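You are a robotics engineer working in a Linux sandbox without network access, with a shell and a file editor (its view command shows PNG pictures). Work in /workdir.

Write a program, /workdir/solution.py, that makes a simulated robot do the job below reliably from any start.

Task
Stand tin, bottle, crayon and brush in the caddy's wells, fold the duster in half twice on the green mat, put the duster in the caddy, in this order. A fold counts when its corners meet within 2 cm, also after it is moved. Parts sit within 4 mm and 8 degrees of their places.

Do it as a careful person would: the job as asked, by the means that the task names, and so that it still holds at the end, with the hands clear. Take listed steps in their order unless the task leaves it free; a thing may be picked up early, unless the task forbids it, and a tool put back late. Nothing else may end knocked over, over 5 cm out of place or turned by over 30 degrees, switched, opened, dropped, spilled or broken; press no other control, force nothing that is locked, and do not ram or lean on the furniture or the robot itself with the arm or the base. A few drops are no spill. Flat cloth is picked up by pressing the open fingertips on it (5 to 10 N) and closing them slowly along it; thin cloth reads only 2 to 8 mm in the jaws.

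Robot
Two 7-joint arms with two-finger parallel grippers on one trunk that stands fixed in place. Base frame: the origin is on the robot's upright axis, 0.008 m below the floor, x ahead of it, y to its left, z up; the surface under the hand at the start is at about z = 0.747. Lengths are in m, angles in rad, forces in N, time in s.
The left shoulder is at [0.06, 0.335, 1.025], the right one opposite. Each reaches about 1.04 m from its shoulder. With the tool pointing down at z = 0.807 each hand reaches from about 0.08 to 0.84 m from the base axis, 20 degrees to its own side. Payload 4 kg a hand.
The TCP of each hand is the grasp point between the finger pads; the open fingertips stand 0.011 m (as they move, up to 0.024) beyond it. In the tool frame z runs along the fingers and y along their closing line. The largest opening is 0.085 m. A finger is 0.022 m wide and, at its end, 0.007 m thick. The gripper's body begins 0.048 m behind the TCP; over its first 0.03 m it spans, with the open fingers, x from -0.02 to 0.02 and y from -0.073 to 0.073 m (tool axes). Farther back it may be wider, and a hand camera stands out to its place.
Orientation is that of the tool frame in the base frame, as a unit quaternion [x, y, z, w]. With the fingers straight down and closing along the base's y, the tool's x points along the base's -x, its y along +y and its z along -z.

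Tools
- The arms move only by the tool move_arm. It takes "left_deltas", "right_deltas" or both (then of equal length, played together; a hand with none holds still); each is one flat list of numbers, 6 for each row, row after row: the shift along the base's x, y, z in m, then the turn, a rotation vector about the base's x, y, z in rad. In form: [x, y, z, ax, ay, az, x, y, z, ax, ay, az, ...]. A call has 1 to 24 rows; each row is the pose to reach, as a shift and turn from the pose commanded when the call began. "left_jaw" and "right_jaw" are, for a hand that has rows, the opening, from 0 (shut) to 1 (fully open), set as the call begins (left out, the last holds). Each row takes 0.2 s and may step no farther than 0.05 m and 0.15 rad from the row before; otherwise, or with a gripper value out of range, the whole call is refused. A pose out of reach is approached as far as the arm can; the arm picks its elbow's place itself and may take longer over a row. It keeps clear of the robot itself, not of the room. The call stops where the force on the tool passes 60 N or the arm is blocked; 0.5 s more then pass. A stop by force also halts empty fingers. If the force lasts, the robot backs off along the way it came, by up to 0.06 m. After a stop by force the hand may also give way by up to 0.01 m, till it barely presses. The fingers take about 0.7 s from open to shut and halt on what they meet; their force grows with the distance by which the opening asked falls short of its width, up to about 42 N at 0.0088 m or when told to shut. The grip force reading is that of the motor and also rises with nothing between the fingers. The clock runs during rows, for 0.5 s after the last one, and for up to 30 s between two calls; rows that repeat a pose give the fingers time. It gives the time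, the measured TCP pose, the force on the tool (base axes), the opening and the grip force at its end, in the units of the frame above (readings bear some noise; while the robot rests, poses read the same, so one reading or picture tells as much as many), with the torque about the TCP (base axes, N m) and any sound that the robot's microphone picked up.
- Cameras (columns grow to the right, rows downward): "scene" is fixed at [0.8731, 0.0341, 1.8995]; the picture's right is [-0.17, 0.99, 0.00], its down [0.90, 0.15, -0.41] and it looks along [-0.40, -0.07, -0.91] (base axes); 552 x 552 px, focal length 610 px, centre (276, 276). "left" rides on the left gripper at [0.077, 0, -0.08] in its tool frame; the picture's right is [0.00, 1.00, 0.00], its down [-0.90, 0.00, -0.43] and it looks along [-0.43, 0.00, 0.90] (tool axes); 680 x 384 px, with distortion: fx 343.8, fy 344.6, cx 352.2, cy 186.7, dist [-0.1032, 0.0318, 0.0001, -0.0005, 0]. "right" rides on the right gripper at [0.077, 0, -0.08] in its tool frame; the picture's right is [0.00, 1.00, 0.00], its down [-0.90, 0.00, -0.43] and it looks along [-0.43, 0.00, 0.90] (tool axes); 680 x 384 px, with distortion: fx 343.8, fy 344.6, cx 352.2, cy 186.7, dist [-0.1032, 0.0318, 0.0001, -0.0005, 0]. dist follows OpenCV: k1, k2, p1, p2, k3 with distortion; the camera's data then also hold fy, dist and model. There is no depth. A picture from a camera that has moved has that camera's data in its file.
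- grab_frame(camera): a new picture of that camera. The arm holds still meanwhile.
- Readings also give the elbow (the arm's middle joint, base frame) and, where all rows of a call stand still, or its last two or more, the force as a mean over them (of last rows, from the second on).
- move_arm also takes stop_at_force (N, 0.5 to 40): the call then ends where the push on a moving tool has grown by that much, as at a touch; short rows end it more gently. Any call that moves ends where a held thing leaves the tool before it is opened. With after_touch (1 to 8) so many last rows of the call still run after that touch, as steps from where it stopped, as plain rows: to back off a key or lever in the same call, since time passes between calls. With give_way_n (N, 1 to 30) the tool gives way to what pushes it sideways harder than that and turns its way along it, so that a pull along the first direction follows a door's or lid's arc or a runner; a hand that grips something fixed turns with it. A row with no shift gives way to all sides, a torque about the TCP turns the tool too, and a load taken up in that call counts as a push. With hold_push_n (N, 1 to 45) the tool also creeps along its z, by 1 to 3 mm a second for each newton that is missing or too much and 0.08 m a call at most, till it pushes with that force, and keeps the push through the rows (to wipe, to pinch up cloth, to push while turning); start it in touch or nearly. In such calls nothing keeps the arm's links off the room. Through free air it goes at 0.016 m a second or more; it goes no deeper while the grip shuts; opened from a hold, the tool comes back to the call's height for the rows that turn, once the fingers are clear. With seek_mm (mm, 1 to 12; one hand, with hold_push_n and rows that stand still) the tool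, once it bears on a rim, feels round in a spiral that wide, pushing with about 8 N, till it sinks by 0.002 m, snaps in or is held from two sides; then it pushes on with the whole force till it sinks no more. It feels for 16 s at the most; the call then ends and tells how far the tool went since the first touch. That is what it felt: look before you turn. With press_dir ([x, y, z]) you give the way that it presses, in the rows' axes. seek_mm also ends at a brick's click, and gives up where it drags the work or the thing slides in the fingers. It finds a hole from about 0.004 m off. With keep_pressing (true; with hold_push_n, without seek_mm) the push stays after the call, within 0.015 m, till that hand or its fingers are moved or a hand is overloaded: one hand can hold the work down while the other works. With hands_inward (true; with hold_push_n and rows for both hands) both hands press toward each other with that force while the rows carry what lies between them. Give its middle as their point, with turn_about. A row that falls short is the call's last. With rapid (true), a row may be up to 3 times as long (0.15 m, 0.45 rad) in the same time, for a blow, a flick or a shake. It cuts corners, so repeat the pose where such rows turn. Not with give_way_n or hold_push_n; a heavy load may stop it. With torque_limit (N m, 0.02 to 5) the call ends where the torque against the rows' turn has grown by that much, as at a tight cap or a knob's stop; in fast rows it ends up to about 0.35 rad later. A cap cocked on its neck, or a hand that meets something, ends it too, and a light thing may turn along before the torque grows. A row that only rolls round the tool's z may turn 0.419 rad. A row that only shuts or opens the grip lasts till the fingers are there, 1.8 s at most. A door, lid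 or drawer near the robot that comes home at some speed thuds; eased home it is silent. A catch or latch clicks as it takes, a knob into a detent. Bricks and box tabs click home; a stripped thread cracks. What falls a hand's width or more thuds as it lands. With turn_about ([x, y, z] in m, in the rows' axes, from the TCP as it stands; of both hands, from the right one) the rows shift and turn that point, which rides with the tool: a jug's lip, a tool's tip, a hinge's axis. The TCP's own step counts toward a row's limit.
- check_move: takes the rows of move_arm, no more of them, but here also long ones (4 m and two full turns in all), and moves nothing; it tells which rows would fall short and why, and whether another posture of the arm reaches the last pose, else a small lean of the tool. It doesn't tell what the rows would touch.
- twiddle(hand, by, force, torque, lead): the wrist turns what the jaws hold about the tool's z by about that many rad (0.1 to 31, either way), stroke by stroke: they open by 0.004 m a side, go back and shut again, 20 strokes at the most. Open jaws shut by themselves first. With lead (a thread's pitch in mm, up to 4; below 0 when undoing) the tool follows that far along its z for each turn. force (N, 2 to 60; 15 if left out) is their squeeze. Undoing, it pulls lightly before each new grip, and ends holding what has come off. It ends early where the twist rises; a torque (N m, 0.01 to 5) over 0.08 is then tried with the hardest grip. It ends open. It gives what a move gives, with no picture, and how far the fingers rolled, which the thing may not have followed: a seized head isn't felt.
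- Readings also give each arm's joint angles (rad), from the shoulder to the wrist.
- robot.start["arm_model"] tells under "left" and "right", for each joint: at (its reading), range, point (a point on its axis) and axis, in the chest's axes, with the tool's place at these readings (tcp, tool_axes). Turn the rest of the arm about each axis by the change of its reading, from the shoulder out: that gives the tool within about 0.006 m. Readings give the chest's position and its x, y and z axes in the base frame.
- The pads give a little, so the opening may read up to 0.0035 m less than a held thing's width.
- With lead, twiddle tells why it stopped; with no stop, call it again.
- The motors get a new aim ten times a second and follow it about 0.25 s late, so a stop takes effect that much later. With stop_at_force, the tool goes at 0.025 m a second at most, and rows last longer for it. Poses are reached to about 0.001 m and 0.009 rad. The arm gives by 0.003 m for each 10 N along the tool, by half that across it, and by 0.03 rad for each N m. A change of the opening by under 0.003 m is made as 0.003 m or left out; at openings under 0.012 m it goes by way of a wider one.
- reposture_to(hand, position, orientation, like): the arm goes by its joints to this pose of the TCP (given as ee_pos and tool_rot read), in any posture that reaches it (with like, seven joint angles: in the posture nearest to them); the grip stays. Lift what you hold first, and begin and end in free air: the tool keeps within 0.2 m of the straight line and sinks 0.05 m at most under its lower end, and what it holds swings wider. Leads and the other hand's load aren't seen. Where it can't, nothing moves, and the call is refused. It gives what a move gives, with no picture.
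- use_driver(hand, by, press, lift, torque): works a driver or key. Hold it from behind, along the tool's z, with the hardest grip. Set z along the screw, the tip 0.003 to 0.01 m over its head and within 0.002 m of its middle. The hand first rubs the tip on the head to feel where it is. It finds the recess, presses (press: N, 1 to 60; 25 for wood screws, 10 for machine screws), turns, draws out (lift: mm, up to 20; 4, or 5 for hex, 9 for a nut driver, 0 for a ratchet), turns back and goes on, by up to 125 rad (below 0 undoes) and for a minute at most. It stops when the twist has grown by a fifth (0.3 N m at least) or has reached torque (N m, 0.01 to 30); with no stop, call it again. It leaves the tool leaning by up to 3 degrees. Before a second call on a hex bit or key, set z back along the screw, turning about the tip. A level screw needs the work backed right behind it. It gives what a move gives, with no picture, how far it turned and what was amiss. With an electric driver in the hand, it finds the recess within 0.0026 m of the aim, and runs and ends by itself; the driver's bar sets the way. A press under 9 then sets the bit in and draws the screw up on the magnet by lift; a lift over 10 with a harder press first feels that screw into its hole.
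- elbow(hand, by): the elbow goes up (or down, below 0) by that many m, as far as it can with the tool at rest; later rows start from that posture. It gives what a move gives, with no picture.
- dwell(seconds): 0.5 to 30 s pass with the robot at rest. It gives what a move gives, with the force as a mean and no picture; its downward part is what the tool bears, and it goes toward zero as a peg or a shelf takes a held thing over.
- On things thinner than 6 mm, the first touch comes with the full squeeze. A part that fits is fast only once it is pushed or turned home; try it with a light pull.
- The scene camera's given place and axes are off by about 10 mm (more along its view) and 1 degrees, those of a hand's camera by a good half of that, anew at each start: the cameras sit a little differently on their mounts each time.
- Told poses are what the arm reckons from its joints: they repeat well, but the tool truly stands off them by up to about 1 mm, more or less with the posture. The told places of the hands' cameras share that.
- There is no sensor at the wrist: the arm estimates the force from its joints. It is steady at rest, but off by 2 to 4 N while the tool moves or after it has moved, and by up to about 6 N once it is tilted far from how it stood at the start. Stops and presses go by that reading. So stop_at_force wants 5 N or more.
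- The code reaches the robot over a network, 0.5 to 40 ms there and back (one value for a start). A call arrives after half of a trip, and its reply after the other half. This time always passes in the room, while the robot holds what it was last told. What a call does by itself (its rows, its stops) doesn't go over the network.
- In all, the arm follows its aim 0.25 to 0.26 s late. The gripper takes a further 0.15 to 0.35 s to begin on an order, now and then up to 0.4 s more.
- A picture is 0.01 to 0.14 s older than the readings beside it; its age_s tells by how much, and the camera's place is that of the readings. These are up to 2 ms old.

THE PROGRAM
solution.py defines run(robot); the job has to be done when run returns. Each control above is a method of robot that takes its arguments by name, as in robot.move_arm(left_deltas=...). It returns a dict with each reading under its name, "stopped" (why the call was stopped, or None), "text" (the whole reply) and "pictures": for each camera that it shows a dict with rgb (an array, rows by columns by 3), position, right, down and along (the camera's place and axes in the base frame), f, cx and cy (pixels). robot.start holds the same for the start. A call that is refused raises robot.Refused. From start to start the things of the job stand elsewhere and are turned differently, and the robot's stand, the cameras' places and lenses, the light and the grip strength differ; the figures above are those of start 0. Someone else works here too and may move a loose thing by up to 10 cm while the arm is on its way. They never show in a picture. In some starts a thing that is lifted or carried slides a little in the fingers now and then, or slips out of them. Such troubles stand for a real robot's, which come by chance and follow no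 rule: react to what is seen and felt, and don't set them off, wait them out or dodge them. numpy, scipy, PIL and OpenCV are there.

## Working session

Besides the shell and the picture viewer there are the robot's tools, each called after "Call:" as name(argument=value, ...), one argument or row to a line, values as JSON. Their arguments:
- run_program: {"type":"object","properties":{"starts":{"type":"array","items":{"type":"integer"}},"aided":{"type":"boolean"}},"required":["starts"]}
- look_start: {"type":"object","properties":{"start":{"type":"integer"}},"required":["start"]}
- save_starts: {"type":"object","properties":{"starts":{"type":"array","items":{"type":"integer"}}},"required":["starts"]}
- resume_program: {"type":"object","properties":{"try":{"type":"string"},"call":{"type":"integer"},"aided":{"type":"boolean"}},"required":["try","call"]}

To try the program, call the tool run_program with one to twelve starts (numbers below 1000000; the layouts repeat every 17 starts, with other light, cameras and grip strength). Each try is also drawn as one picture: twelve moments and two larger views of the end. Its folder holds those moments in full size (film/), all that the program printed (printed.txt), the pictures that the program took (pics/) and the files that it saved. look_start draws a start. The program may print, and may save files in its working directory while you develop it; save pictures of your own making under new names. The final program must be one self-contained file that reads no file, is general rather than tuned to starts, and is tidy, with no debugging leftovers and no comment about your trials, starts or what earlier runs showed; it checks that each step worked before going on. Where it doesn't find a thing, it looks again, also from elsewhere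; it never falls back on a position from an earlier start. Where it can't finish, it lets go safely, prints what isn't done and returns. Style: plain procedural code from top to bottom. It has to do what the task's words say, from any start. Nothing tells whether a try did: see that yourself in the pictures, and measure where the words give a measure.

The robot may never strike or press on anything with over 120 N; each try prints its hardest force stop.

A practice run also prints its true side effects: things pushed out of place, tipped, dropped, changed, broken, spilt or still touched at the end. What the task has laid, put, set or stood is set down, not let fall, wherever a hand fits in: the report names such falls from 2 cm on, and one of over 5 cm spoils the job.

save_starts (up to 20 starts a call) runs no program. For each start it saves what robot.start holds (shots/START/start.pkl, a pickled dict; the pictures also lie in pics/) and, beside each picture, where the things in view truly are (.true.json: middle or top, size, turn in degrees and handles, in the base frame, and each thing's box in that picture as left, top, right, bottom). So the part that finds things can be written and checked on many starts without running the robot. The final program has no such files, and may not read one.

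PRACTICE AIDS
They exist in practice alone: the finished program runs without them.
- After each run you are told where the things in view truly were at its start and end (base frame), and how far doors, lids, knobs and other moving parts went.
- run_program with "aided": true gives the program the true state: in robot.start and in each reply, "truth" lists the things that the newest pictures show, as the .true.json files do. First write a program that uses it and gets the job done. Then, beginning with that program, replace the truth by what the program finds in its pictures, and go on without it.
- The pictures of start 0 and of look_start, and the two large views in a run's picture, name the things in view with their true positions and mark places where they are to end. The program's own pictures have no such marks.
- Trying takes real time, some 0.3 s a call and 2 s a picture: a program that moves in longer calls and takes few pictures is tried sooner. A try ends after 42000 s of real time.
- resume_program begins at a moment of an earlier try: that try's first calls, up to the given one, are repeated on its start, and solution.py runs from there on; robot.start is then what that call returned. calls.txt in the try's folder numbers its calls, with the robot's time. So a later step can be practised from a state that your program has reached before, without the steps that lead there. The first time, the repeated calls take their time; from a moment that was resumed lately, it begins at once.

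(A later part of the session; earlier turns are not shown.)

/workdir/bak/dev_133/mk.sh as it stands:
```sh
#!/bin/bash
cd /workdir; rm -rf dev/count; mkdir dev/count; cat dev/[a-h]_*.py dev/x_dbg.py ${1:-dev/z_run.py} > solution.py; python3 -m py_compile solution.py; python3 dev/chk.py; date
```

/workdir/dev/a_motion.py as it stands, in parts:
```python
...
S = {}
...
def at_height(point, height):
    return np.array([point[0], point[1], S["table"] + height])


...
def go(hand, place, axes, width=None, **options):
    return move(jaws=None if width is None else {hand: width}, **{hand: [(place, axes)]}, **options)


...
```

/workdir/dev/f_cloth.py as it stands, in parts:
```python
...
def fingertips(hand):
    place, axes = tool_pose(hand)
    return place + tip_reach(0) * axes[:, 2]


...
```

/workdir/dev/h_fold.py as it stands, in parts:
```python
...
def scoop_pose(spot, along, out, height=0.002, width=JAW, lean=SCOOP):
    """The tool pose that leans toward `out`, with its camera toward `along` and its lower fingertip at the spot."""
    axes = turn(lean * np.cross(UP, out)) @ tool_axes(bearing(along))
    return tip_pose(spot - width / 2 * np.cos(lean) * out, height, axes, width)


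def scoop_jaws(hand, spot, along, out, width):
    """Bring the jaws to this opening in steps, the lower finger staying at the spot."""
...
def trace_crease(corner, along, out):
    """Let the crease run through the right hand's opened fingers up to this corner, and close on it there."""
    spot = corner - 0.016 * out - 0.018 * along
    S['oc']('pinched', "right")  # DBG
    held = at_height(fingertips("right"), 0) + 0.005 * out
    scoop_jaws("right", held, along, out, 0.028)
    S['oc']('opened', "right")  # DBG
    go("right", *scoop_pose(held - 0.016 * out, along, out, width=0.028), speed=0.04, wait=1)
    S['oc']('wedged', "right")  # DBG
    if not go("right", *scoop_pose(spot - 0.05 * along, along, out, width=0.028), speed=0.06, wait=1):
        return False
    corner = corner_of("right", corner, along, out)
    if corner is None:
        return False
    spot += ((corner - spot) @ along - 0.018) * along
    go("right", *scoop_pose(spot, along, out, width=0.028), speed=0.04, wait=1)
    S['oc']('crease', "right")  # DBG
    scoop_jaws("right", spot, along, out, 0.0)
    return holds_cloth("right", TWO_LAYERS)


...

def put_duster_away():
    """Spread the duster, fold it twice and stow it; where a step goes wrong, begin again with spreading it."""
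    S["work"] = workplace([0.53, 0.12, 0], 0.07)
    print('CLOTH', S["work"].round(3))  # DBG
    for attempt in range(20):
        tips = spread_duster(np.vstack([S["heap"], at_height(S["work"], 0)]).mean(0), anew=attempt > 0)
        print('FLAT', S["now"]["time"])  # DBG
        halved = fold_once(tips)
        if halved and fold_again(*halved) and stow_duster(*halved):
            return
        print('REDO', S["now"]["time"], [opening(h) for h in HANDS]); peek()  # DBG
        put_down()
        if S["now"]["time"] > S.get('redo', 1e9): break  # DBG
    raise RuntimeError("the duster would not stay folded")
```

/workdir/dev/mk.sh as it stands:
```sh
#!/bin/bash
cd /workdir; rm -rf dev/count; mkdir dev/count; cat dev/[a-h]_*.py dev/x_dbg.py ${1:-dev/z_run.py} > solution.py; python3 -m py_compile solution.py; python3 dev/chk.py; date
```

View /workdir/dev/t.png

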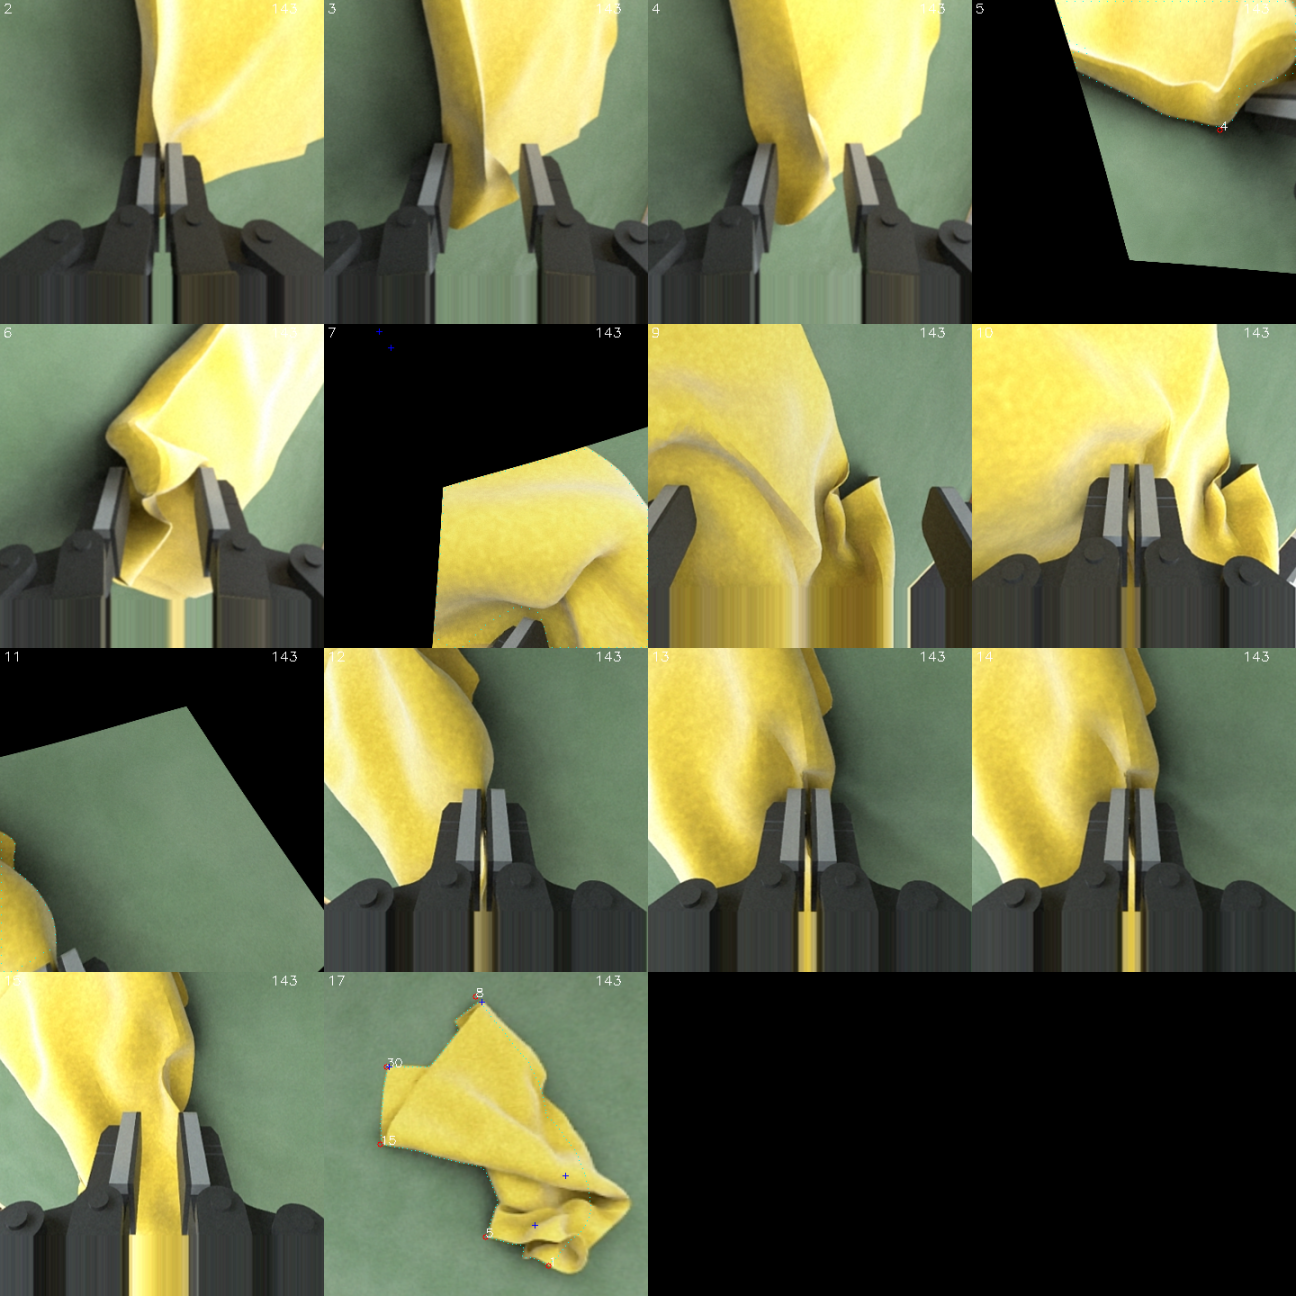

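```bash
cd /workdir && cat > /tmp/p.py <<'E'
import sys; sys.path.insert(0,'/workdir/dev'); from sub import *
sub('h_fold.py','''    S['oc']('pinched', "right")  # DBG
    held = at_height(fingertips("right"), 0) + 0.005 * out
    scoop_jaws("right", held, along, out, 0.028)
    S['oc']('opened', "right")  # DBG
    go("right", *scoop_pose(held - 0.016 * out, along, out, width=0.028), speed=0.04, wait=1)
    S['oc']('wedged', "right")  # DBG
''','''    held = at_height(fingertips("right"), 0)
    scoop_jaws("right", held, along, out, 0.028)
''')
E
python3 /tmp/p.py; diff dev/h_fold.py bak/dev_137/h_fold.py; cat runs/134_start235/printed.txt runs/134_start242/printed.txt; sed 's/        put_duster_away()/        print("STOOD", S["now"]["time"])/; /to_do += /d' dev/z_run.py > dev/y25.py; dev/mk.sh dev/y25.py; grep -n -E ' (49[4-9]|50[0-3])\.' runs/137_start247/calls.txt
```

```text
129c129
<                  "right": target - 0.017 * way + (SIDE / 2 - 0.023) * crease}
---
>                  "right": target - 0.017 * way + (SIDE / 2 - 0.028) * crease}
286c286
<     for attempt in range(20):
---
>     for attempt in range(8):
Stopped: the crayon is out of reach
Not done: stand the crayon in its well
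Not done: stand the brush in its well
Not done: fold the duster twice and put it in the caddy
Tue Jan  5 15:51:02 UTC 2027
272:272 494.3 s move_arm
273:273 496.1 s move_arm
274:274 497.0 s move_arm
275:275 498.9 s move_arm
276:276 499.0 s grab_frame
277:277 503.4 s move_arm
```

Call:
run_program(
  starts=[258,259,260,261,262,263,264,265,266,267,268,269],
  aided=true,
)

```text
start 258: the program ran to its end; ended at 238 s after 134 calls; force stops 0; side effects: none; picture: runs/144_start258/film.png
truly, at the start (base frame, m): caddy middle [0.572, -0.255, 0.746], turned -89.0 degrees; wax tin middle [0.335, -0.208, 0.748], turned 110.0 degrees; oil bottle middle [0.563, -0.01, 0.773], turned 88.0 degrees; filler crayon middle [0.345, -0.102, 0.766], turned 124.0 degrees; buffing brush middle [0.424, 0.009, 0.75], turned 34.0 degrees; duster middle [0.537, 0.18, 0.753], its own corners [[0.644, 0.217, 0.734], [0.554, 0.187, 0.734], [0.489, 0.108, 0.738], [0.551, 0.218, 0.743]], 20% lying open; green mat top [0.622, -0.061, 0.733], turned 88.0 degrees; caddy top [0.539, -0.256, 0.738], turned 91.0 degrees; short divider middle [0.543, -0.573, 0.749], turned -92.0 degrees; scrap tray middle [0.422, 0.435, 0.744], turned -92.0 degrees; drawer pull middle [0.342, -0.598, 0.754], turned -92.0 degrees; short divider middle [0.542, -0.615, 0.749], turned -92.0 degrees; long divider middle [0.416, -0.625, 0.749], turned -92.0 degrees
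truly, at the end (base frame, m): caddy middle [0.572, -0.255, 0.746], turned -89.0 degrees; wax tin middle [0.685, -0.173, 0.76], turned -36.0 degrees; oil bottle middle [0.686, -0.236, 0.785], turned 106.0 degrees; filler crayon middle [0.687, -0.287, 0.778], turned 136.0 degrees; buffing brush middle [0.688, -0.344, 0.762], turned -180.0 degrees; duster middle [0.537, 0.18, 0.753], its own corners [[0.644, 0.217, 0.734], [0.554, 0.187, 0.734], [0.489, 0.108, 0.738], [0.551, 0.218, 0.743]], 20% lying open; green mat top [0.622, -0.061, 0.733], turned 88.0 degrees; caddy top [0.539, -0.256, 0.738], turned 91.0 degrees; cherry insert middle [0.353, 0.58, 0.771], turned -92.0 degrees; cherry insert middle [0.403, 0.579, 0.771], turned -92.0 degrees; drawer pull middle [0.342, -0.598, 0.754], turned -92.0 degrees; drawer pull middle [0.34, -0.658, 0.754], turned -92.0 degrees; cherry insert middle [0.453, 0.578, 0.771], turned -92.0 degrees; long divider middle [0.416, -0.625, 0.749], turned -92.0 degrees; cherry insert middle [0.503, 0.576, 0.771], turned -92.0 degrees; scrap tray middle [0.422, 0.435, 0.744], turned -92.0 degrees

start 259: the program ran to its end; ended at 233 s after 142 calls; force stops 0; side effects: none; picture: runs/144_start259/film.png
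truly, at the start (base frame, m): caddy middle [0.743, -0.21, 0.755], turned 94.0 degrees; wax tin middle [0.628, -0.019, 0.756], turned -160.0 degrees; oil bottle middle [0.593, 0.092, 0.781], turned 9.0 degrees; filler crayon middle [0.527, -0.165, 0.775], turned 31.0 degrees; buffing brush middle [0.426, 0.028, 0.758], turned 114.0 degrees; duster middle [0.47, 0.297, 0.76], its own corners [[0.595, 0.311, 0.745], [0.495, 0.295, 0.742], [0.363, 0.205, 0.742], [0.486, 0.342, 0.742]], 25% lying open; green mat top [0.686, 0.054, 0.742], turned 102.0 degrees; caddy top [0.776, -0.208, 0.747], turned -86.0 degrees; drawer pull middle [0.538, -0.534, 0.762], turned -78.0 degrees; short divider middle [0.728, -0.463, 0.757], turned -78.0 degrees; long divider middle [0.617, -0.543, 0.757], turned -78.0 degrees; scrap tray middle [0.374, 0.489, 0.753], turned -78.0 degrees; short divider middle [0.737, -0.505, 0.757], turned -78.0 degrees; drawer pull middle [0.551, -0.593, 0.762], turned -78.0 degrees
truly, at the end (base frame, m): caddy middle [0.743, -0.21, 0.755], turned 94.0 degrees; wax tin middle [0.634, -0.297, 0.768], turned 177.0 degrees; oil bottle middle [0.63, -0.235, 0.793], turned 11.0 degrees; filler crayon middle [0.626, -0.182, 0.787], turned 77.0 degrees; buffing brush middle [0.623, -0.128, 0.77], turned -176.0 degrees; duster middle [0.47, 0.297, 0.76], its own corners [[0.595, 0.311, 0.745], [0.495, 0.295, 0.742], [0.363, 0.205, 0.742], [0.486, 0.342, 0.742]], 25% lying open; green mat top [0.686, 0.054, 0.742], turned 102.0 degrees; caddy top [0.776, -0.208, 0.747], turned -86.0 degrees; cherry insert middle [0.273, 0.614, 0.779], turned -78.0 degrees; cherry insert middle [0.322, 0.624, 0.779], turned -78.0 degrees; cherry insert middle [0.371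, 0.635, 0.779], turned -78.0 degrees; cherry insert middle [0.42, 0.645, 0.779], turned -78.0 degrees; scrap tray middle [0.374, 0.489, 0.753], turned -78.0 degrees; shelf unit middle [0.508, 0.655, 0.79], turned -78.0 degrees; drawer pull middle [0.538, -0.534, 0.762], turned -78.0 degrees; drawer pull middle [0.551, -0.593, 0.762], turned -78.0 degrees

start 260: the program ran to its end; ended at 203 s after 111 calls; force stops 0; side effects: none; picture: runs/144_start260/film.png
truly, at the start (base frame, m): caddy middle [0.691, -0.337, 0.754], turned -108.0 degrees; wax tin middle [0.711, -0.089, 0.756], turned 138.0 degrees; oil bottle middle [0.523, -0.134, 0.781], turned 33.0 degrees; filler crayon middle [0.466, -0.216, 0.774], turned 11.0 degrees; buffing brush middle [0.465, -0.054, 0.758], turned -159.0 degrees; duster middle [0.574, 0.148, 0.759], its own corners [[0.695, 0.167, 0.745], [0.602, 0.155, 0.742], [0.468, 0.046, 0.742], [0.599, 0.199, 0.742]], 25% lying open; green mat top [0.73, -0.123, 0.741], turned 88.0 degrees; caddy top [0.659, -0.327, 0.746], turned 72.0 degrees; scrap tray middle [0.535, 0.375, 0.752], turned -92.0 degrees; cherry insert middle [0.518, 0.519, 0.778], turned -92.0 degrees; cherry insert middle [0.568, 0.517, 0.778], turned -92.0 degrees
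truly, at the end (base frame, m): caddy middle [0.691, -0.337, 0.754], turned -108.0 degrees; wax tin middle [0.825, -0.296, 0.768], turned 132.0 degrees; oil bottle middle [0.805, -0.355, 0.793], turned 24.0 degrees; filler crayon middle [0.789, -0.405, 0.786], turned -10.0 degrees; buffing brush middle [0.772, -0.459, 0.77], turned 162.0 degrees; duster middle [0.574, 0.148, 0.759], its own corners [[0.695, 0.167, 0.745], [0.602, 0.155, 0.742], [0.468, 0.046, 0.742], [0.599, 0.199, 0.742]], 25% lying open; green mat top [0.73, -0.123, 0.741], turned 88.0 degrees; caddy top [0.659, -0.327, 0.746], turned 72.0 degrees; long divider middle [0.518, -0.685, 0.757], turned -92.0 degrees; scrap tray middle [0.535, 0.375, 0.752], turned -92.0 degrees

start 261: the program ran to its end; ended at 193 s after 110 calls; force stops 0; side effects: none; picture: runs/144_start261/film.png
truly, at the start (base frame, m): caddy middle [0.56, -0.394, 0.757], turned -94.0 degrees; wax tin middle [0.687, -0.182, 0.758], turned 175.0 degrees; oil bottle middle [0.567, -0.223, 0.783], turned -139.0 degrees; filler crayon middle [0.671, -0.087, 0.777], turned -92.0 degrees; buffing brush middle [0.472, -0.118, 0.76], turned -67.0 degrees; duster middle [0.602, 0.101, 0.765], its own corners [[0.708, 0.139, 0.747], [0.63, 0.099, 0.744], [0.484, 0.029, 0.744], [0.631, 0.167, 0.744]], 24% lying open; green mat top [0.725, -0.088, 0.744], turned 87.0 degrees; caddy top [0.527, -0.392, 0.749], turned 86.0 degrees; drawer pull middle [0.436, -0.62, 0.765], turned -93.0 degrees; scrap tray middle [0.532, 0.412, 0.755], turned -93.0 degrees; short divider middle [0.637, -0.599, 0.759], turned -93.0 degrees; long divider middle [0.51, -0.649, 0.759], turned -93.0 degrees; short divider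 middle [0.635, -0.641, 0.759], turned -93.0 degrees
truly, at the end (base frame, m): caddy middle [0.56, -0.394, 0.757], turned -94.0 degrees; wax tin middle [0.679, -0.322, 0.77], turned 169.0 degrees; oil bottle middle [0.676, -0.383, 0.795], turned -110.0 degrees; filler crayon middle [0.672, -0.436, 0.789], turned -165.0 degrees; buffing brush middle [0.669, -0.491, 0.772], turned 177.0 degrees; duster middle [0.602, 0.101, 0.765], its own corners [[0.708, 0.139, 0.747], [0.63, 0.099, 0.744], [0.484, 0.029, 0.744], [0.631, 0.167, 0.744]], 24% lying open; green mat top [0.725, -0.088, 0.744], turned 87.0 degrees; caddy top [0.527, -0.392, 0.749], turned 86.0 degrees; drawer pull middle [0.436, -0.62, 0.765], turned -93.0 degrees; drawer pull middle [0.433, -0.68, 0.765], turned -93.0 degrees; cherry insert middle [0.515, 0.555, 0.781], turned -93.0 degrees; long divider middle [0.51, -0.649, 0.759], turned -93.0 degrees; scrap tray middle [0.532, 0.412, 0.755], turned -93.0 degrees

start 262: the program ran to its end; ended at 220 s after 127 calls; force stops 0; side effects: none; picture: runs/144_start262/film.png
truly, at the start (base frame, m): caddy middle [0.574, -0.454, 0.749], turned -110.0 degrees; wax tin middle [0.596, -0.233, 0.751], turned -120.0 degrees; oil bottle middle [0.516, -0.048, 0.776], turned 117.0 degrees; filler crayon middle [0.448, -0.14, 0.769], turned -85.0 degrees; buffing brush middle [0.693, -0.225, 0.753], turned -62.0 degrees; duster middle [0.602, 0.074, 0.755], its own corners [[0.723, 0.096, 0.737], [0.628, 0.071, 0.737], [0.505, -0.026, 0.737], [0.583, 0.154, 0.737]], 25% lying open; green mat top [0.654, -0.172, 0.736], turned 77.0 degrees; caddy top [0.543, -0.442, 0.741], turned 70.0 degrees; short divider middle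 [0.478, -0.66, 0.752], turned -103.0 degrees; short divider middle [0.469, -0.701, 0.752], turned -103.0 degrees; drawer side middle [0.459, -0.743, 0.764], turned -103.0 degrees; long divider middle [0.344, -0.687, 0.752], turned -103.0 degrees; drawer side middle [0.449, -0.787, 0.764], turned -103.0 degrees
truly, at the end (base frame, m): caddy middle [0.574, -0.454, 0.749], turned -110.0 degrees; wax tin middle [0.709, -0.418, 0.763], turned -172.0 degrees; oil bottle middle [0.688, -0.475, 0.788], turned 114.0 degrees; filler crayon middle [0.669, -0.525, 0.781], turned 169.0 degrees; buffing brush middle [0.65, -0.577, 0.765], turned 160.0 degrees; duster middle [0.602, 0.074, 0.755], its own corners [[0.723, 0.096, 0.737], [0.628, 0.071, 0.737], [0.505, -0.026, 0.737], [0.583, 0.154, 0.737]], 25% lying open; green mat top [0.654, -0.172, 0.736], turned 77.0 degrees; caddy top [0.543, -0.442, 0.741], turned 70.0 degrees; drawer pull middle [0.276, -0.646, 0.757], turned -103.0 degrees; drawer pull middle [0.263, -0.704, 0.757], turned -103.0 degrees; long divider middle [0.344, -0.687, 0.752], turned -103.0 degrees; short divider middle [0.478, -0.66, 0.752], turned -103.0 degrees; short divider middle [0.469, -0.701, 0.752], turned -103.0 degrees; drawer side middle [0.459, -0.743, 0.764], turned -103.0 degrees; drawer side middle [0.449, -0.787, 0.764], turned -103.0 degrees

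start 263: the program ran to its end; ended at 217 s after 127 calls; force stops 0; side effects: none; picture: runs/144_start263/film.png
truly, at the start (base frame, m): caddy middle [0.536, -0.235, 0.746], turned -89.0 degrees; wax tin middle [0.401, -0.064, 0.747], turned -117.0 degrees; oil bottle middle [0.626, -0.057, 0.772], turned -116.0 degrees; filler crayon middle [0.646, 0.094, 0.766], turned -62.0 degrees; buffing brush middle [0.727, -0.075, 0.749], turned 85.0 degrees; duster middle [0.57, 0.241, 0.752], its own corners [[0.655, 0.319, 0.734], [0.579, 0.268, 0.733], [0.515, 0.105, 0.733], [0.53, 0.306, 0.733]], 26% lying open; green mat top [0.682, 0.086, 0.733], turned 93.0 degrees; caddy top [0.503, -0.235, 0.738], turned 91.0 degrees; drawer pull middle [0.442, -0.471, 0.754], turned -87.0 degrees; short divider middle [0.641, -0.432, 0.748], turned -87.0 degrees; long divider middle [0.518, -0.492, 0.748], turned -87.0 degrees; short divider middle [0.643, -0.474, 0.748], turned -87.0 degrees; drawer pull middle [0.445, -0.531, 0.754], turned -87.0 degrees; drawer side middle [0.645, -0.516, 0.761], turned -87.0 degrees; scrap tray middle [0.445, 0.566, 0.744], turned -87.0 degrees
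truly, at the end (base frame, m): caddy middle [0.536, -0.235, 0.746], turned -89.0 degrees; wax tin middle [0.649, -0.152, 0.759], turned -144.0 degrees; oil bottle middle [0.651, -0.215, 0.784], turned -97.0 degrees; filler crayon middle [0.652, -0.266, 0.778], turned -16.0 degrees; buffing brush middle [0.653, -0.318, 0.766], turned -179.0 degrees; duster middle [0.57, 0.241, 0.752], its own corners [[0.655, 0.319, 0.734], [0.579, 0.268, 0.733], [0.515, 0.105, 0.733], [0.53, 0.306, 0.733]], 26% lying open; green mat top [0.682, 0.086, 0.733], turned 93.0 degrees; caddy top [0.503, -0.235, 0.738], turned 91.0 degrees; drawer pull middle [0.445, -0.531, 0.754], turned -87.0 degrees; drawer pull middle [0.442, -0.471, 0.754], turned -87.0 degrees; scrap tray middle [0.445, 0.566, 0.744], turned -87.0 degrees; drawer end middle [0.434, -0.741, 0.761], turned -87.0 degrees; long divider middle [0.518, -0.492, 0.748], turned -87.0 degrees; drawer face middle [0.497, -0.738, 0.758], turned -87.0 degrees

start 264: the program ran to its end; ended at 197 s after 112 calls; force stops 0; side effects: none; picture: runs/144_start264/film.png
truly, at the start (base frame, m): caddy middle [0.65, -0.246, 0.751], turned -83.0 degrees; wax tin middle [0.73, 0.034, 0.753], turned 69.0 degrees; oil bottle middle [0.419, -0.089, 0.778], turned -35.0 degrees; filler crayon middle [0.628, -0.037, 0.771], turned 32.0 degrees; buffing brush middle [0.438, 0.008, 0.755], turned 139.0 degrees; duster middle [0.494, 0.223, 0.754], its own corners [[0.59, 0.294, 0.739], [0.486, 0.231, 0.739], [0.417, 0.11, 0.739], [0.555, 0.178, 0.739]], 26% lying open; green mat top [0.693, 0.015, 0.738], turned 104.0 degrees; caddy top [0.618, -0.251, 0.743], turned 97.0 degrees; scrap tray middle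 [0.362, 0.436, 0.749], turned -76.0 degrees
truly, at the end (base frame, m): caddy middle [0.651, -0.246, 0.751], turned -83.0 degrees; wax tin middle [0.755, -0.152, 0.765], turned 48.0 degrees; oil bottle middle [0.762, -0.215, 0.79], turned -11.0 degrees; filler crayon middle [0.767, -0.265, 0.783], turned 70.0 degrees; buffing brush middle [0.776, -0.322, 0.767], turned -172.0 degrees; duster middle [0.494, 0.223, 0.754], its own corners [[0.59, 0.294, 0.739], [0.486, 0.231, 0.739], [0.417, 0.11, 0.739], [0.555, 0.178, 0.739]], 26% lying open; green mat top [0.693, 0.015, 0.738], turned 104.0 degrees; caddy top [0.618, -0.251, 0.743], turned 97.0 degrees; cherry insert middle [0.304, 0.568, 0.776], turned -76.0 degrees; cherry insert middle [0.256, 0.556, 0.776], turned -76.0 degrees; cherry insert middle [0.353, 0.581, 0.776], turned -76.0 degrees; cherry insert middle [0.401, 0.593, 0.776], turned -76.0 degrees; shelf unit middle [0.488, 0.608, 0.786], turned -76.0 degrees; scrap tray middle [0.362, 0.436, 0.749], turned -76.0 degrees; wall cabinet carcass middle [0.309, 0.84, 0.845], turned -76.0 degrees; drawer pull middle [0.573, -0.579, 0.759], turned -76.0 degrees

start 265: the program ran to its end; ended at 218 s after 127 calls; force stops 0; side effects: none; picture: runs/144_start265/film.png
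truly, at the start (base frame, m): caddy middle [0.585, -0.165, 0.761], turned -83.0 degrees; wax tin middle [0.332, 0.008, 0.762], turned -15.0 degrees; oil bottle middle [0.459, 0.056, 0.787], turned -118.0 degrees; filler crayon middle [0.383, -0.185, 0.781], turned -121.0 degrees; buffing brush middle [0.551, 0.037, 0.764], turned -135.0 degrees; duster middle [0.505, 0.291, 0.766], its own corners [[0.625, 0.296, 0.75], [0.527, 0.296, 0.748], [0.404, 0.207, 0.748], [0.499, 0.366, 0.748]], 24% lying open; green mat top [0.661, 0.054, 0.748], turned 92.0 degrees; caddy top [0.552, -0.169, 0.753], turned 97.0 degrees; short divider middle [0.617, -0.463, 0.763], turned -88.0 degrees; drawer pull middle [0.419, -0.501, 0.768], turned -88.0 degrees; long divider middle [0.495, -0.523, 0.763], turned -88.0 degrees; short divider middle [0.619, -0.505, 0.763], turned -88.0 degrees; drawer pull middle [0.421, -0.561, 0.768], turned -88.0 degrees; drawer side middle [0.621, -0.548, 0.776], turned -88.0 degrees; scrap tray middle [0.427, 0.535, 0.759], turned -88.0 degrees; drawer side middle [0.623, -0.593, 0.776], turned -88.0 degrees
truly, at the end (base frame, m): caddy middle [0.585, -0.165, 0.761], turned -83.0 degrees; wax tin middle [0.689, -0.072, 0.774], turned -48.0 degrees; oil bottle middle [0.696, -0.134, 0.799], turned -111.0 degrees; filler crayon middle [0.703, -0.185, 0.793], turned -86.0 degrees; buffing brush middle [0.709, -0.241, 0.776], turned 7.0 degrees; duster middle [0.505, 0.291, 0.766], its own corners [[0.625, 0.296, 0.75], [0.527, 0.296, 0.748], [0.404, 0.207, 0.748], [0.499, 0.366, 0.748]], 24% lying open; green mat top [0.661, 0.054, 0.748], turned 92.0 degrees; caddy top [0.552, -0.169, 0.753], turned 97.0 degrees; cherry insert middle [0.348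, 0.675, 0.785], turned -88.0 degrees; cherry insert middle [0.398, 0.677, 0.785], turned -88.0 degrees; drawer pull middle [0.421, -0.561, 0.768], turned -88.0 degrees; drawer pull middle [0.419, -0.501, 0.768], turned -88.0 degrees; scrap tray middle [0.427, 0.535, 0.759], turned -88.0 degrees; cherry insert middle [0.448, 0.679, 0.785], turned -88.0 degrees; long divider middle [0.495, -0.523, 0.763], turned -88.0 degrees; cherry insert middle [0.498, 0.681, 0.785], turned -88.0 degrees

start 266: the program ran to its end; ended at 198 s after 112 calls; force stops 0; side effects: none; picture: runs/144_start266/film.png
truly, at the start (base frame, m): caddy middle [0.739, -0.236, 0.756], turned -71.0 degrees; wax tin middle [0.421, 0.064, 0.758], turned 0.0 degrees; oil bottle middle [0.43, -0.052, 0.783], turned 67.0 degrees; filler crayon middle [0.477, -0.167, 0.776], turned 15.0 degrees; buffing brush middle [0.591, -0.015, 0.76], turned 123.0 degrees; duster middle [0.468, 0.251, 0.763], its own corners [[0.587, 0.304, 0.746], [0.49, 0.256, 0.744], [0.387, 0.123, 0.744], [0.452, 0.325, 0.744]], 28% lying open; green mat top [0.702, 0.046, 0.743], turned 99.0 degrees; caddy top [0.708, -0.247, 0.748], turned 109.0 degrees
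truly, at the end (base frame, m): caddy middle [0.739, -0.236, 0.756], turned -71.0 degrees; wax tin middle [0.822, -0.123, 0.77], turned -23.0 degrees; oil bottle middle [0.842, -0.182, 0.795], turned 54.0 degrees; filler crayon middle [0.858, -0.232, 0.788], turned 125.0 degrees; buffing brush middle [0.876, -0.284, 0.772], turned -161.0 degrees; duster middle [0.468, 0.251, 0.763], its own corners [[0.587, 0.304, 0.746], [0.49, 0.256, 0.744], [0.387, 0.123, 0.744], [0.452, 0.325, 0.744]], 28% lying open; green mat top [0.702, 0.046, 0.743], turned 99.0 degrees; caddy top [0.708, -0.247, 0.748], turned 109.0 degrees; cherry insert middle [0.316, 0.625, 0.781], turned -81.0 degrees; cherry insert middle [0.365, 0.633, 0.781], turned -81.0 degrees; cherry insert middle [0.414, 0.641, 0.781], turned -81.0 degrees; cherry insert middle [0.464, 0.649, 0.781], turned -81.0 degrees; scrap tray middle [0.411, 0.495, 0.754], turned -81.0 degrees; shelf unit middle [0.552, 0.655, 0.791], turned -81.0 degrees; long divider middle [0.606, -0.547, 0.759], turned -81.0 degrees; wall cabinet carcass middle [0.395, 0.903, 0.85], turned -81.0 degrees

start 267: the program ran to its end; ended at 205 s after 113 calls; force stops 0; side effects: none; picture: runs/144_start267/film.png
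truly, at the start (base frame, m): caddy middle [0.495, -0.105, 0.753], turned -176.0 degrees; wax tin middle [0.352, 0.119, 0.754], turned 85.0 degrees; oil bottle middle [0.624, 0.196, 0.779], turned 50.0 degrees; filler crayon middle [0.407, 0.155, 0.773], turned 40.0 degrees; buffing brush middle [0.576, 0.114, 0.756], turned -164.0 degrees; duster middle [0.473, 0.398, 0.761], its own corners [[0.573, 0.458, 0.74], [0.492, 0.406, 0.74], [0.38, 0.27, 0.74], [0.473, 0.454, 0.74]], 27% lying open; green mat top [0.607, 0.163, 0.74], turned 98.0 degrees; caddy top [0.493, -0.072, 0.745], turned 4.0 degrees; short divider middle [0.619, -0.356, 0.755], turned -82.0 degrees; short divider middle [0.625, -0.398, 0.755], turned -82.0 degrees; drawer pull middle [0.425, -0.415, 0.761], turned -82.0 degrees; long divider middle [0.503, -0.429, 0.755], turned -82.0 degrees; drawer side middle [0.631, -0.44, 0.768], turned -82.0 degrees; scrap tray middle [0.323, 0.616, 0.751], turned -82.0 degrees; drawer side middle [0.638, -0.485, 0.768], turned -82.0 degrees
truly, at the end (base frame, m): caddy middle [0.495, -0.105, 0.753], turned -176.0 degrees; wax tin middle [0.585, -0.212, 0.766], turned 46.0 degrees; oil bottle middle [0.522, -0.216, 0.791], turned 39.0 degrees; filler crayon middle [0.471, -0.221, 0.785], turned -4.0 degrees; buffing brush middle [0.414, -0.226, 0.768], turned 95.0 degrees; duster middle [0.473, 0.398, 0.761], its own corners [[0.573, 0.458, 0.74], [0.492, 0.406, 0.74], [0.38, 0.27, 0.74], [0.473, 0.454, 0.74]], 27% lying open; green mat top [0.607, 0.163, 0.74], turned 98.0 degrees; caddy top [0.493, -0.072, 0.745], turned 4.0 degrees; scrap tray middle [0.323, 0.616, 0.751], turned -82.0 degrees; drawer pull middle [0.425, -0.415, 0.761], turned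 -82.0 degrees; shelf unit middle [0.466, 0.773, 0.788], turned -82.0 degrees; long divider middle [0.503, -0.429, 0.755], turned -82.0 degrees

start 268: the program ran to its end; ended at 266 s after 158 calls; force stops 0; side effects: none; picture: runs/144_start268/film.png
truly, at the start (base frame, m): caddy middle [0.512, -0.404, 0.751], turned 75.0 degrees; wax tin middle [0.469, -0.027, 0.752], turned 107.0 degrees; oil bottle middle [0.656, -0.132, 0.777], turned 0.0 degrees; filler crayon middle [0.644, -0.203, 0.771], turned -68.0 degrees; buffing brush middle [0.393, -0.205, 0.754], turned 74.0 degrees; duster middle [0.546, 0.145, 0.759], its own corners [[0.671, 0.151, 0.741], [0.571, 0.143, 0.738], [0.419, 0.109, 0.738], [0.585, 0.189, 0.744]], 24% lying open; green mat top [0.669, -0.101, 0.738], turned 90.0 degrees; caddy top [0.544, -0.413, 0.743], turned -105.0 degrees; short divider middle [0.6, -0.615, 0.753], turned -90.0 degrees; short divider middle [0.599, -0.657, 0.753], turned -90.0 degrees; long divider middle [0.474, -0.669, 0.753], turned -90.0 degrees; drawer side middle [0.599, -0.7, 0.766], turned -90.0 degrees; drawer side middle [0.599, -0.745, 0.766], turned -90.0 degrees; scrap tray middle [0.458, 0.391, 0.749], turned -90.0 degrees
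truly, at the end (base frame, m): caddy middle [0.512, -0.404, 0.751], turned 75.0 degrees; wax tin middle [0.382, -0.451, 0.764], turned 69.0 degrees; oil bottle middle [0.399, -0.391, 0.789], turned 2.0 degrees; filler crayon middle [0.411, -0.341, 0.783], turned -20.0 degrees; buffing brush middle [0.427, -0.288, 0.766], turned 164.0 degrees; duster middle [0.546, 0.145, 0.759], its own corners [[0.671, 0.151, 0.741], [0.571, 0.143, 0.738], [0.419, 0.109, 0.738], [0.585, 0.189, 0.744]], 24% lying open; green mat top [0.669, -0.101, 0.738], turned 90.0 degrees; caddy top [0.544, -0.413, 0.743], turned -105.0 degrees; drawer pull middle [0.399, -0.644, 0.758], turned -90.0 degrees; cherry insert middle [0.487, 0.534, 0.775], turned -90.0 degrees; drawer pull middle [0.399, -0.704, 0.758], turned -90.0 degrees; cherry insert middle [0.537, 0.533, 0.775], turned -90.0 degrees; long divider middle [0.474, -0.669, 0.753], turned -90.0 degrees; scrap tray middle [0.458, 0.391, 0.749], turned -90.0 degrees; shelf unit middle [0.624, 0.524, 0.786], turned -90.0 degrees; short divider middle [0.6, -0.615, 0.753], turned -90.0 degrees

start 269: the program ran to its end; ended at 196 s after 115 calls; force stops 0; side effects: none; picture: runs/144_start269/film.png
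truly, at the start (base frame, m): caddy middle [0.692, -0.29, 0.751], turned -11.0 degrees; wax tin middle [0.488, -0.149, 0.752], turned -149.0 degrees; oil bottle middle [0.649, -0.07, 0.777], turned -156.0 degrees; filler crayon middle [0.474, 0.109, 0.771], turned 91.0 degrees; buffing brush middle [0.451, 0.057, 0.754], turned -105.0 degrees; duster middle [0.573, 0.192, 0.757], its own corners [[0.699, 0.209, 0.739], [0.6, 0.187, 0.738], [0.451, 0.108, 0.738], [0.581, 0.237, 0.775]], 19% lying open; green mat top [0.655, 0.008, 0.738], turned 87.0 degrees; caddy top [0.686, -0.322, 0.743], turned 169.0 degrees; short divider middle [0.561, -0.503, 0.753], turned -93.0 degrees; short divider middle [0.558, -0.545, 0.753], turned -93.0 degrees; drawer pull middle [0.359, -0.522, 0.758], turned -93.0 degrees; long divider middle [0.433, -0.551, 0.753], turned -93.0 degrees; scrap tray middle [0.468, 0.509, 0.749], turned -93.0 degrees; drawer side middle [0.556, -0.588, 0.766], turned -93.0 degrees
truly, at the end (base frame, m): caddy middle [0.692, -0.29, 0.751], turned -11.0 degrees; wax tin middle [0.636, -0.162, 0.764], turned -158.0 degrees; oil bottle middle [0.696, -0.175, 0.789], turned -165.0 degrees; filler crayon middle [0.747, -0.185, 0.783], turned 19.0 degrees; buffing brush middle [0.802, -0.195, 0.766], turned -101.0 degrees; duster middle [0.573, 0.192, 0.757], its own corners [[0.699, 0.209, 0.739], [0.6, 0.187, 0.738], [0.456, 0.102, 0.738], [0.581, 0.237, 0.775]], 19% lying open; green mat top [0.655, 0.008, 0.738], turned 87.0 degrees; caddy top [0.686, -0.322, 0.743], turned 169.0 degrees; drawer pull middle [0.356, -0.581, 0.758], turned -93.0 degrees; drawer pull middle [0.359, -0.522, 0.758], turned -93.0 degrees; cherry insert middle [0.403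, 0.656, 0.775], turned -93.0 degrees; long divider middle [0.433, -0.551, 0.753], turned -93.0 degrees; cherry insert middle [0.453, 0.653, 0.775], turned -93.0 degrees; cherry insert middle [0.503, 0.65, 0.775], turned -93.0 degrees; scrap tray middle [0.468, 0.509, 0.749], turned -93.0 degrees; drawer end middle [0.323, -0.79, 0.766], turned -93.0 degrees
```

```bash
cd /workdir; tail -22 runs/144_start263/log.txt | cut -c1-200; cat runs/144_start263/printed.txt; echo; grep -h 'seated?' runs/144_*/log.txt | grep brush | cut -c1-150; grep -c 'left the' runs/144_*/log.txt | tr '\n' ' '
```

```text
 33    take 0.74 [-0.2 -0.5  0. ] [ 0.2 -0.3 -0. ]
 34    take 0.66 [-0.2 -0.2  0. ] [-0.  -0.5 -0. ]
 35    in hand 0.88 8 [ 0.1 -0.  -0.3] [ 0.  -0.2  0. ]
 36    caddy 0.7 [-0.1 -0.1 -0.3]
 36    in hand 0.91 8 [ 0.1  0.2 -0.1] [-0.  -0.1 -0. ]
 36    held err [0.4 0.3 0.9] tilt 0.6 0
 36    lowered 0.0122
 37    seated? crayon 0.95 0.4 1.0 [ 0.5  0.5 -0. ] [0.652, -0.266, 0.778] -16.0 0
 38    spot [0.96 0.66 0.24 0.05] [ 0.727 -0.075  0.733]
 38 brush 189.6 right True merit 7.75 lean 0.15 yaws -0.09 1.59
 39    take 0.56 [1.4 0.1 0. ] [ 1.  -0.1 -0. ]
 40    take 0.64 [ 0.1 -0.1  0. ] [ 1.1 -0.2 -0. ]
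 41    in hand 0.96 1 [-0.2 -0.  -0.1] [ 0.  -0.4 -0. ]
 42    caddy 0.76 [-0.7  0.1  0.9]
 42    in hand 0.96 1 [-0.7  0.2  0.1] [-0.1 -0.6  0.1]
 42    held err [-0.2  1.6  0.1] tilt 2.9 0
 42   !stop 203.2 right [0.6521, -0.3236, 0.8154] F [0.3, 0.9, -0.6] w 0.0429 gf 0.2 q [-0.4, 1.1, -0.9, 1.2, 0.7, 1.2, 1.2] ['stopped in row 4 (right hand): the held thing left the tool; the commande
 42    lowered 0.0339
 43    caddy 0.49 [-0.2  0.3  4.3]
 43    in hand 0.86 65 [-30.4   0.2  -9.6] [ -0.1 -36.5  -1.2]
 44    seated? brush 0.63 0.33 0.57 [ 0.1 -1.   0.1] [0.653, -0.318, 0.766] -179.0 40
 44 STOOD 214.5

 46    seated? brush 1.0 0.92 1.0 [ 0.9 -0.3 -0.1] [0.688, -0.344, 0.762] -180.0 0
 42    seated? brush 0.49 0.09 0.0 [ 2.3 -2.  -0. ] [0.485, -0.021, 0.758] 124.0 0
 43    seated? brush 0.74 0.17 0.0 [-1.  -0.1  0.2] [0.485, -0.021, 0.758] 124.0 0
 49    seated? brush 1.0 0.92 1.0 [ 0.3 -0.7 -0.2] [0.623, -0.128, 0.77] -176.0 0
 37    seated? brush 1.0 0.99 1.0 [ 0.4  0.  -0.2] [0.772, -0.459, 0.77] 162.0 0
 37    seated? brush 1.0 0.99 1.0 [ 0.2  0.4 -0.1] [0.669, -0.491, 0.772] 177.0 0
 42    seated? brush 0.91 0.99 1.0 [-0.5  0.7 -0.1] [0.65, -0.577, 0.765] 160.0 0
 44    seated? brush 0.63 0.33 0.57 [ 0.1 -1.   0.1] [0.653, -0.318, 0.766] -179.0 40
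 37    seated? brush 1.0 0.98 1.0 [ 0.1 -0.9 -0.1] [0.776, -0.322, 0.767] -172.0 0
 43    seated? brush 0.98 0.92 1.0 [ 0.5 -0.1 -0.2] [0.709, -0.241, 0.776] 7.0 0
 37    seated? brush 1.0 0.99 1.0 [-0.2  0.8 -3.8] [0.876, -0.284, 0.772] -161.0 0
 37    seated? brush 1.0 0.95 0.99 [ 0.1 -0.1  0. ] [0.414, -0.226, 0.768] 95.0 0
 56    seated? brush 1.0 0.92 1.0 [ 0.5 -1.5 -0.5] [0.427, -0.288, 0.766] 164.0 0
 37    seated? brush 0.91 0.99 1.0 [-0.3  0.1 -0. ] [0.802, -0.195, 0.766] -101.0 0
runs/144_start258/log.txt:1 runs/144_start259/log.txt:2 runs/144_start260/log.txt:0 runs/144_start261/log.txt:0 runs/144_start262/log.txt:0 runs/144_start263/log.txt:2 runs/144_start264/log.txt:0 runs/144_start265/log.txt:1 runs/144_start266/log.txt:0 runs/144_start267/log.txt:0 runs/144_start268/log.txt:3 runs/144_start269/log.txt:0 
```

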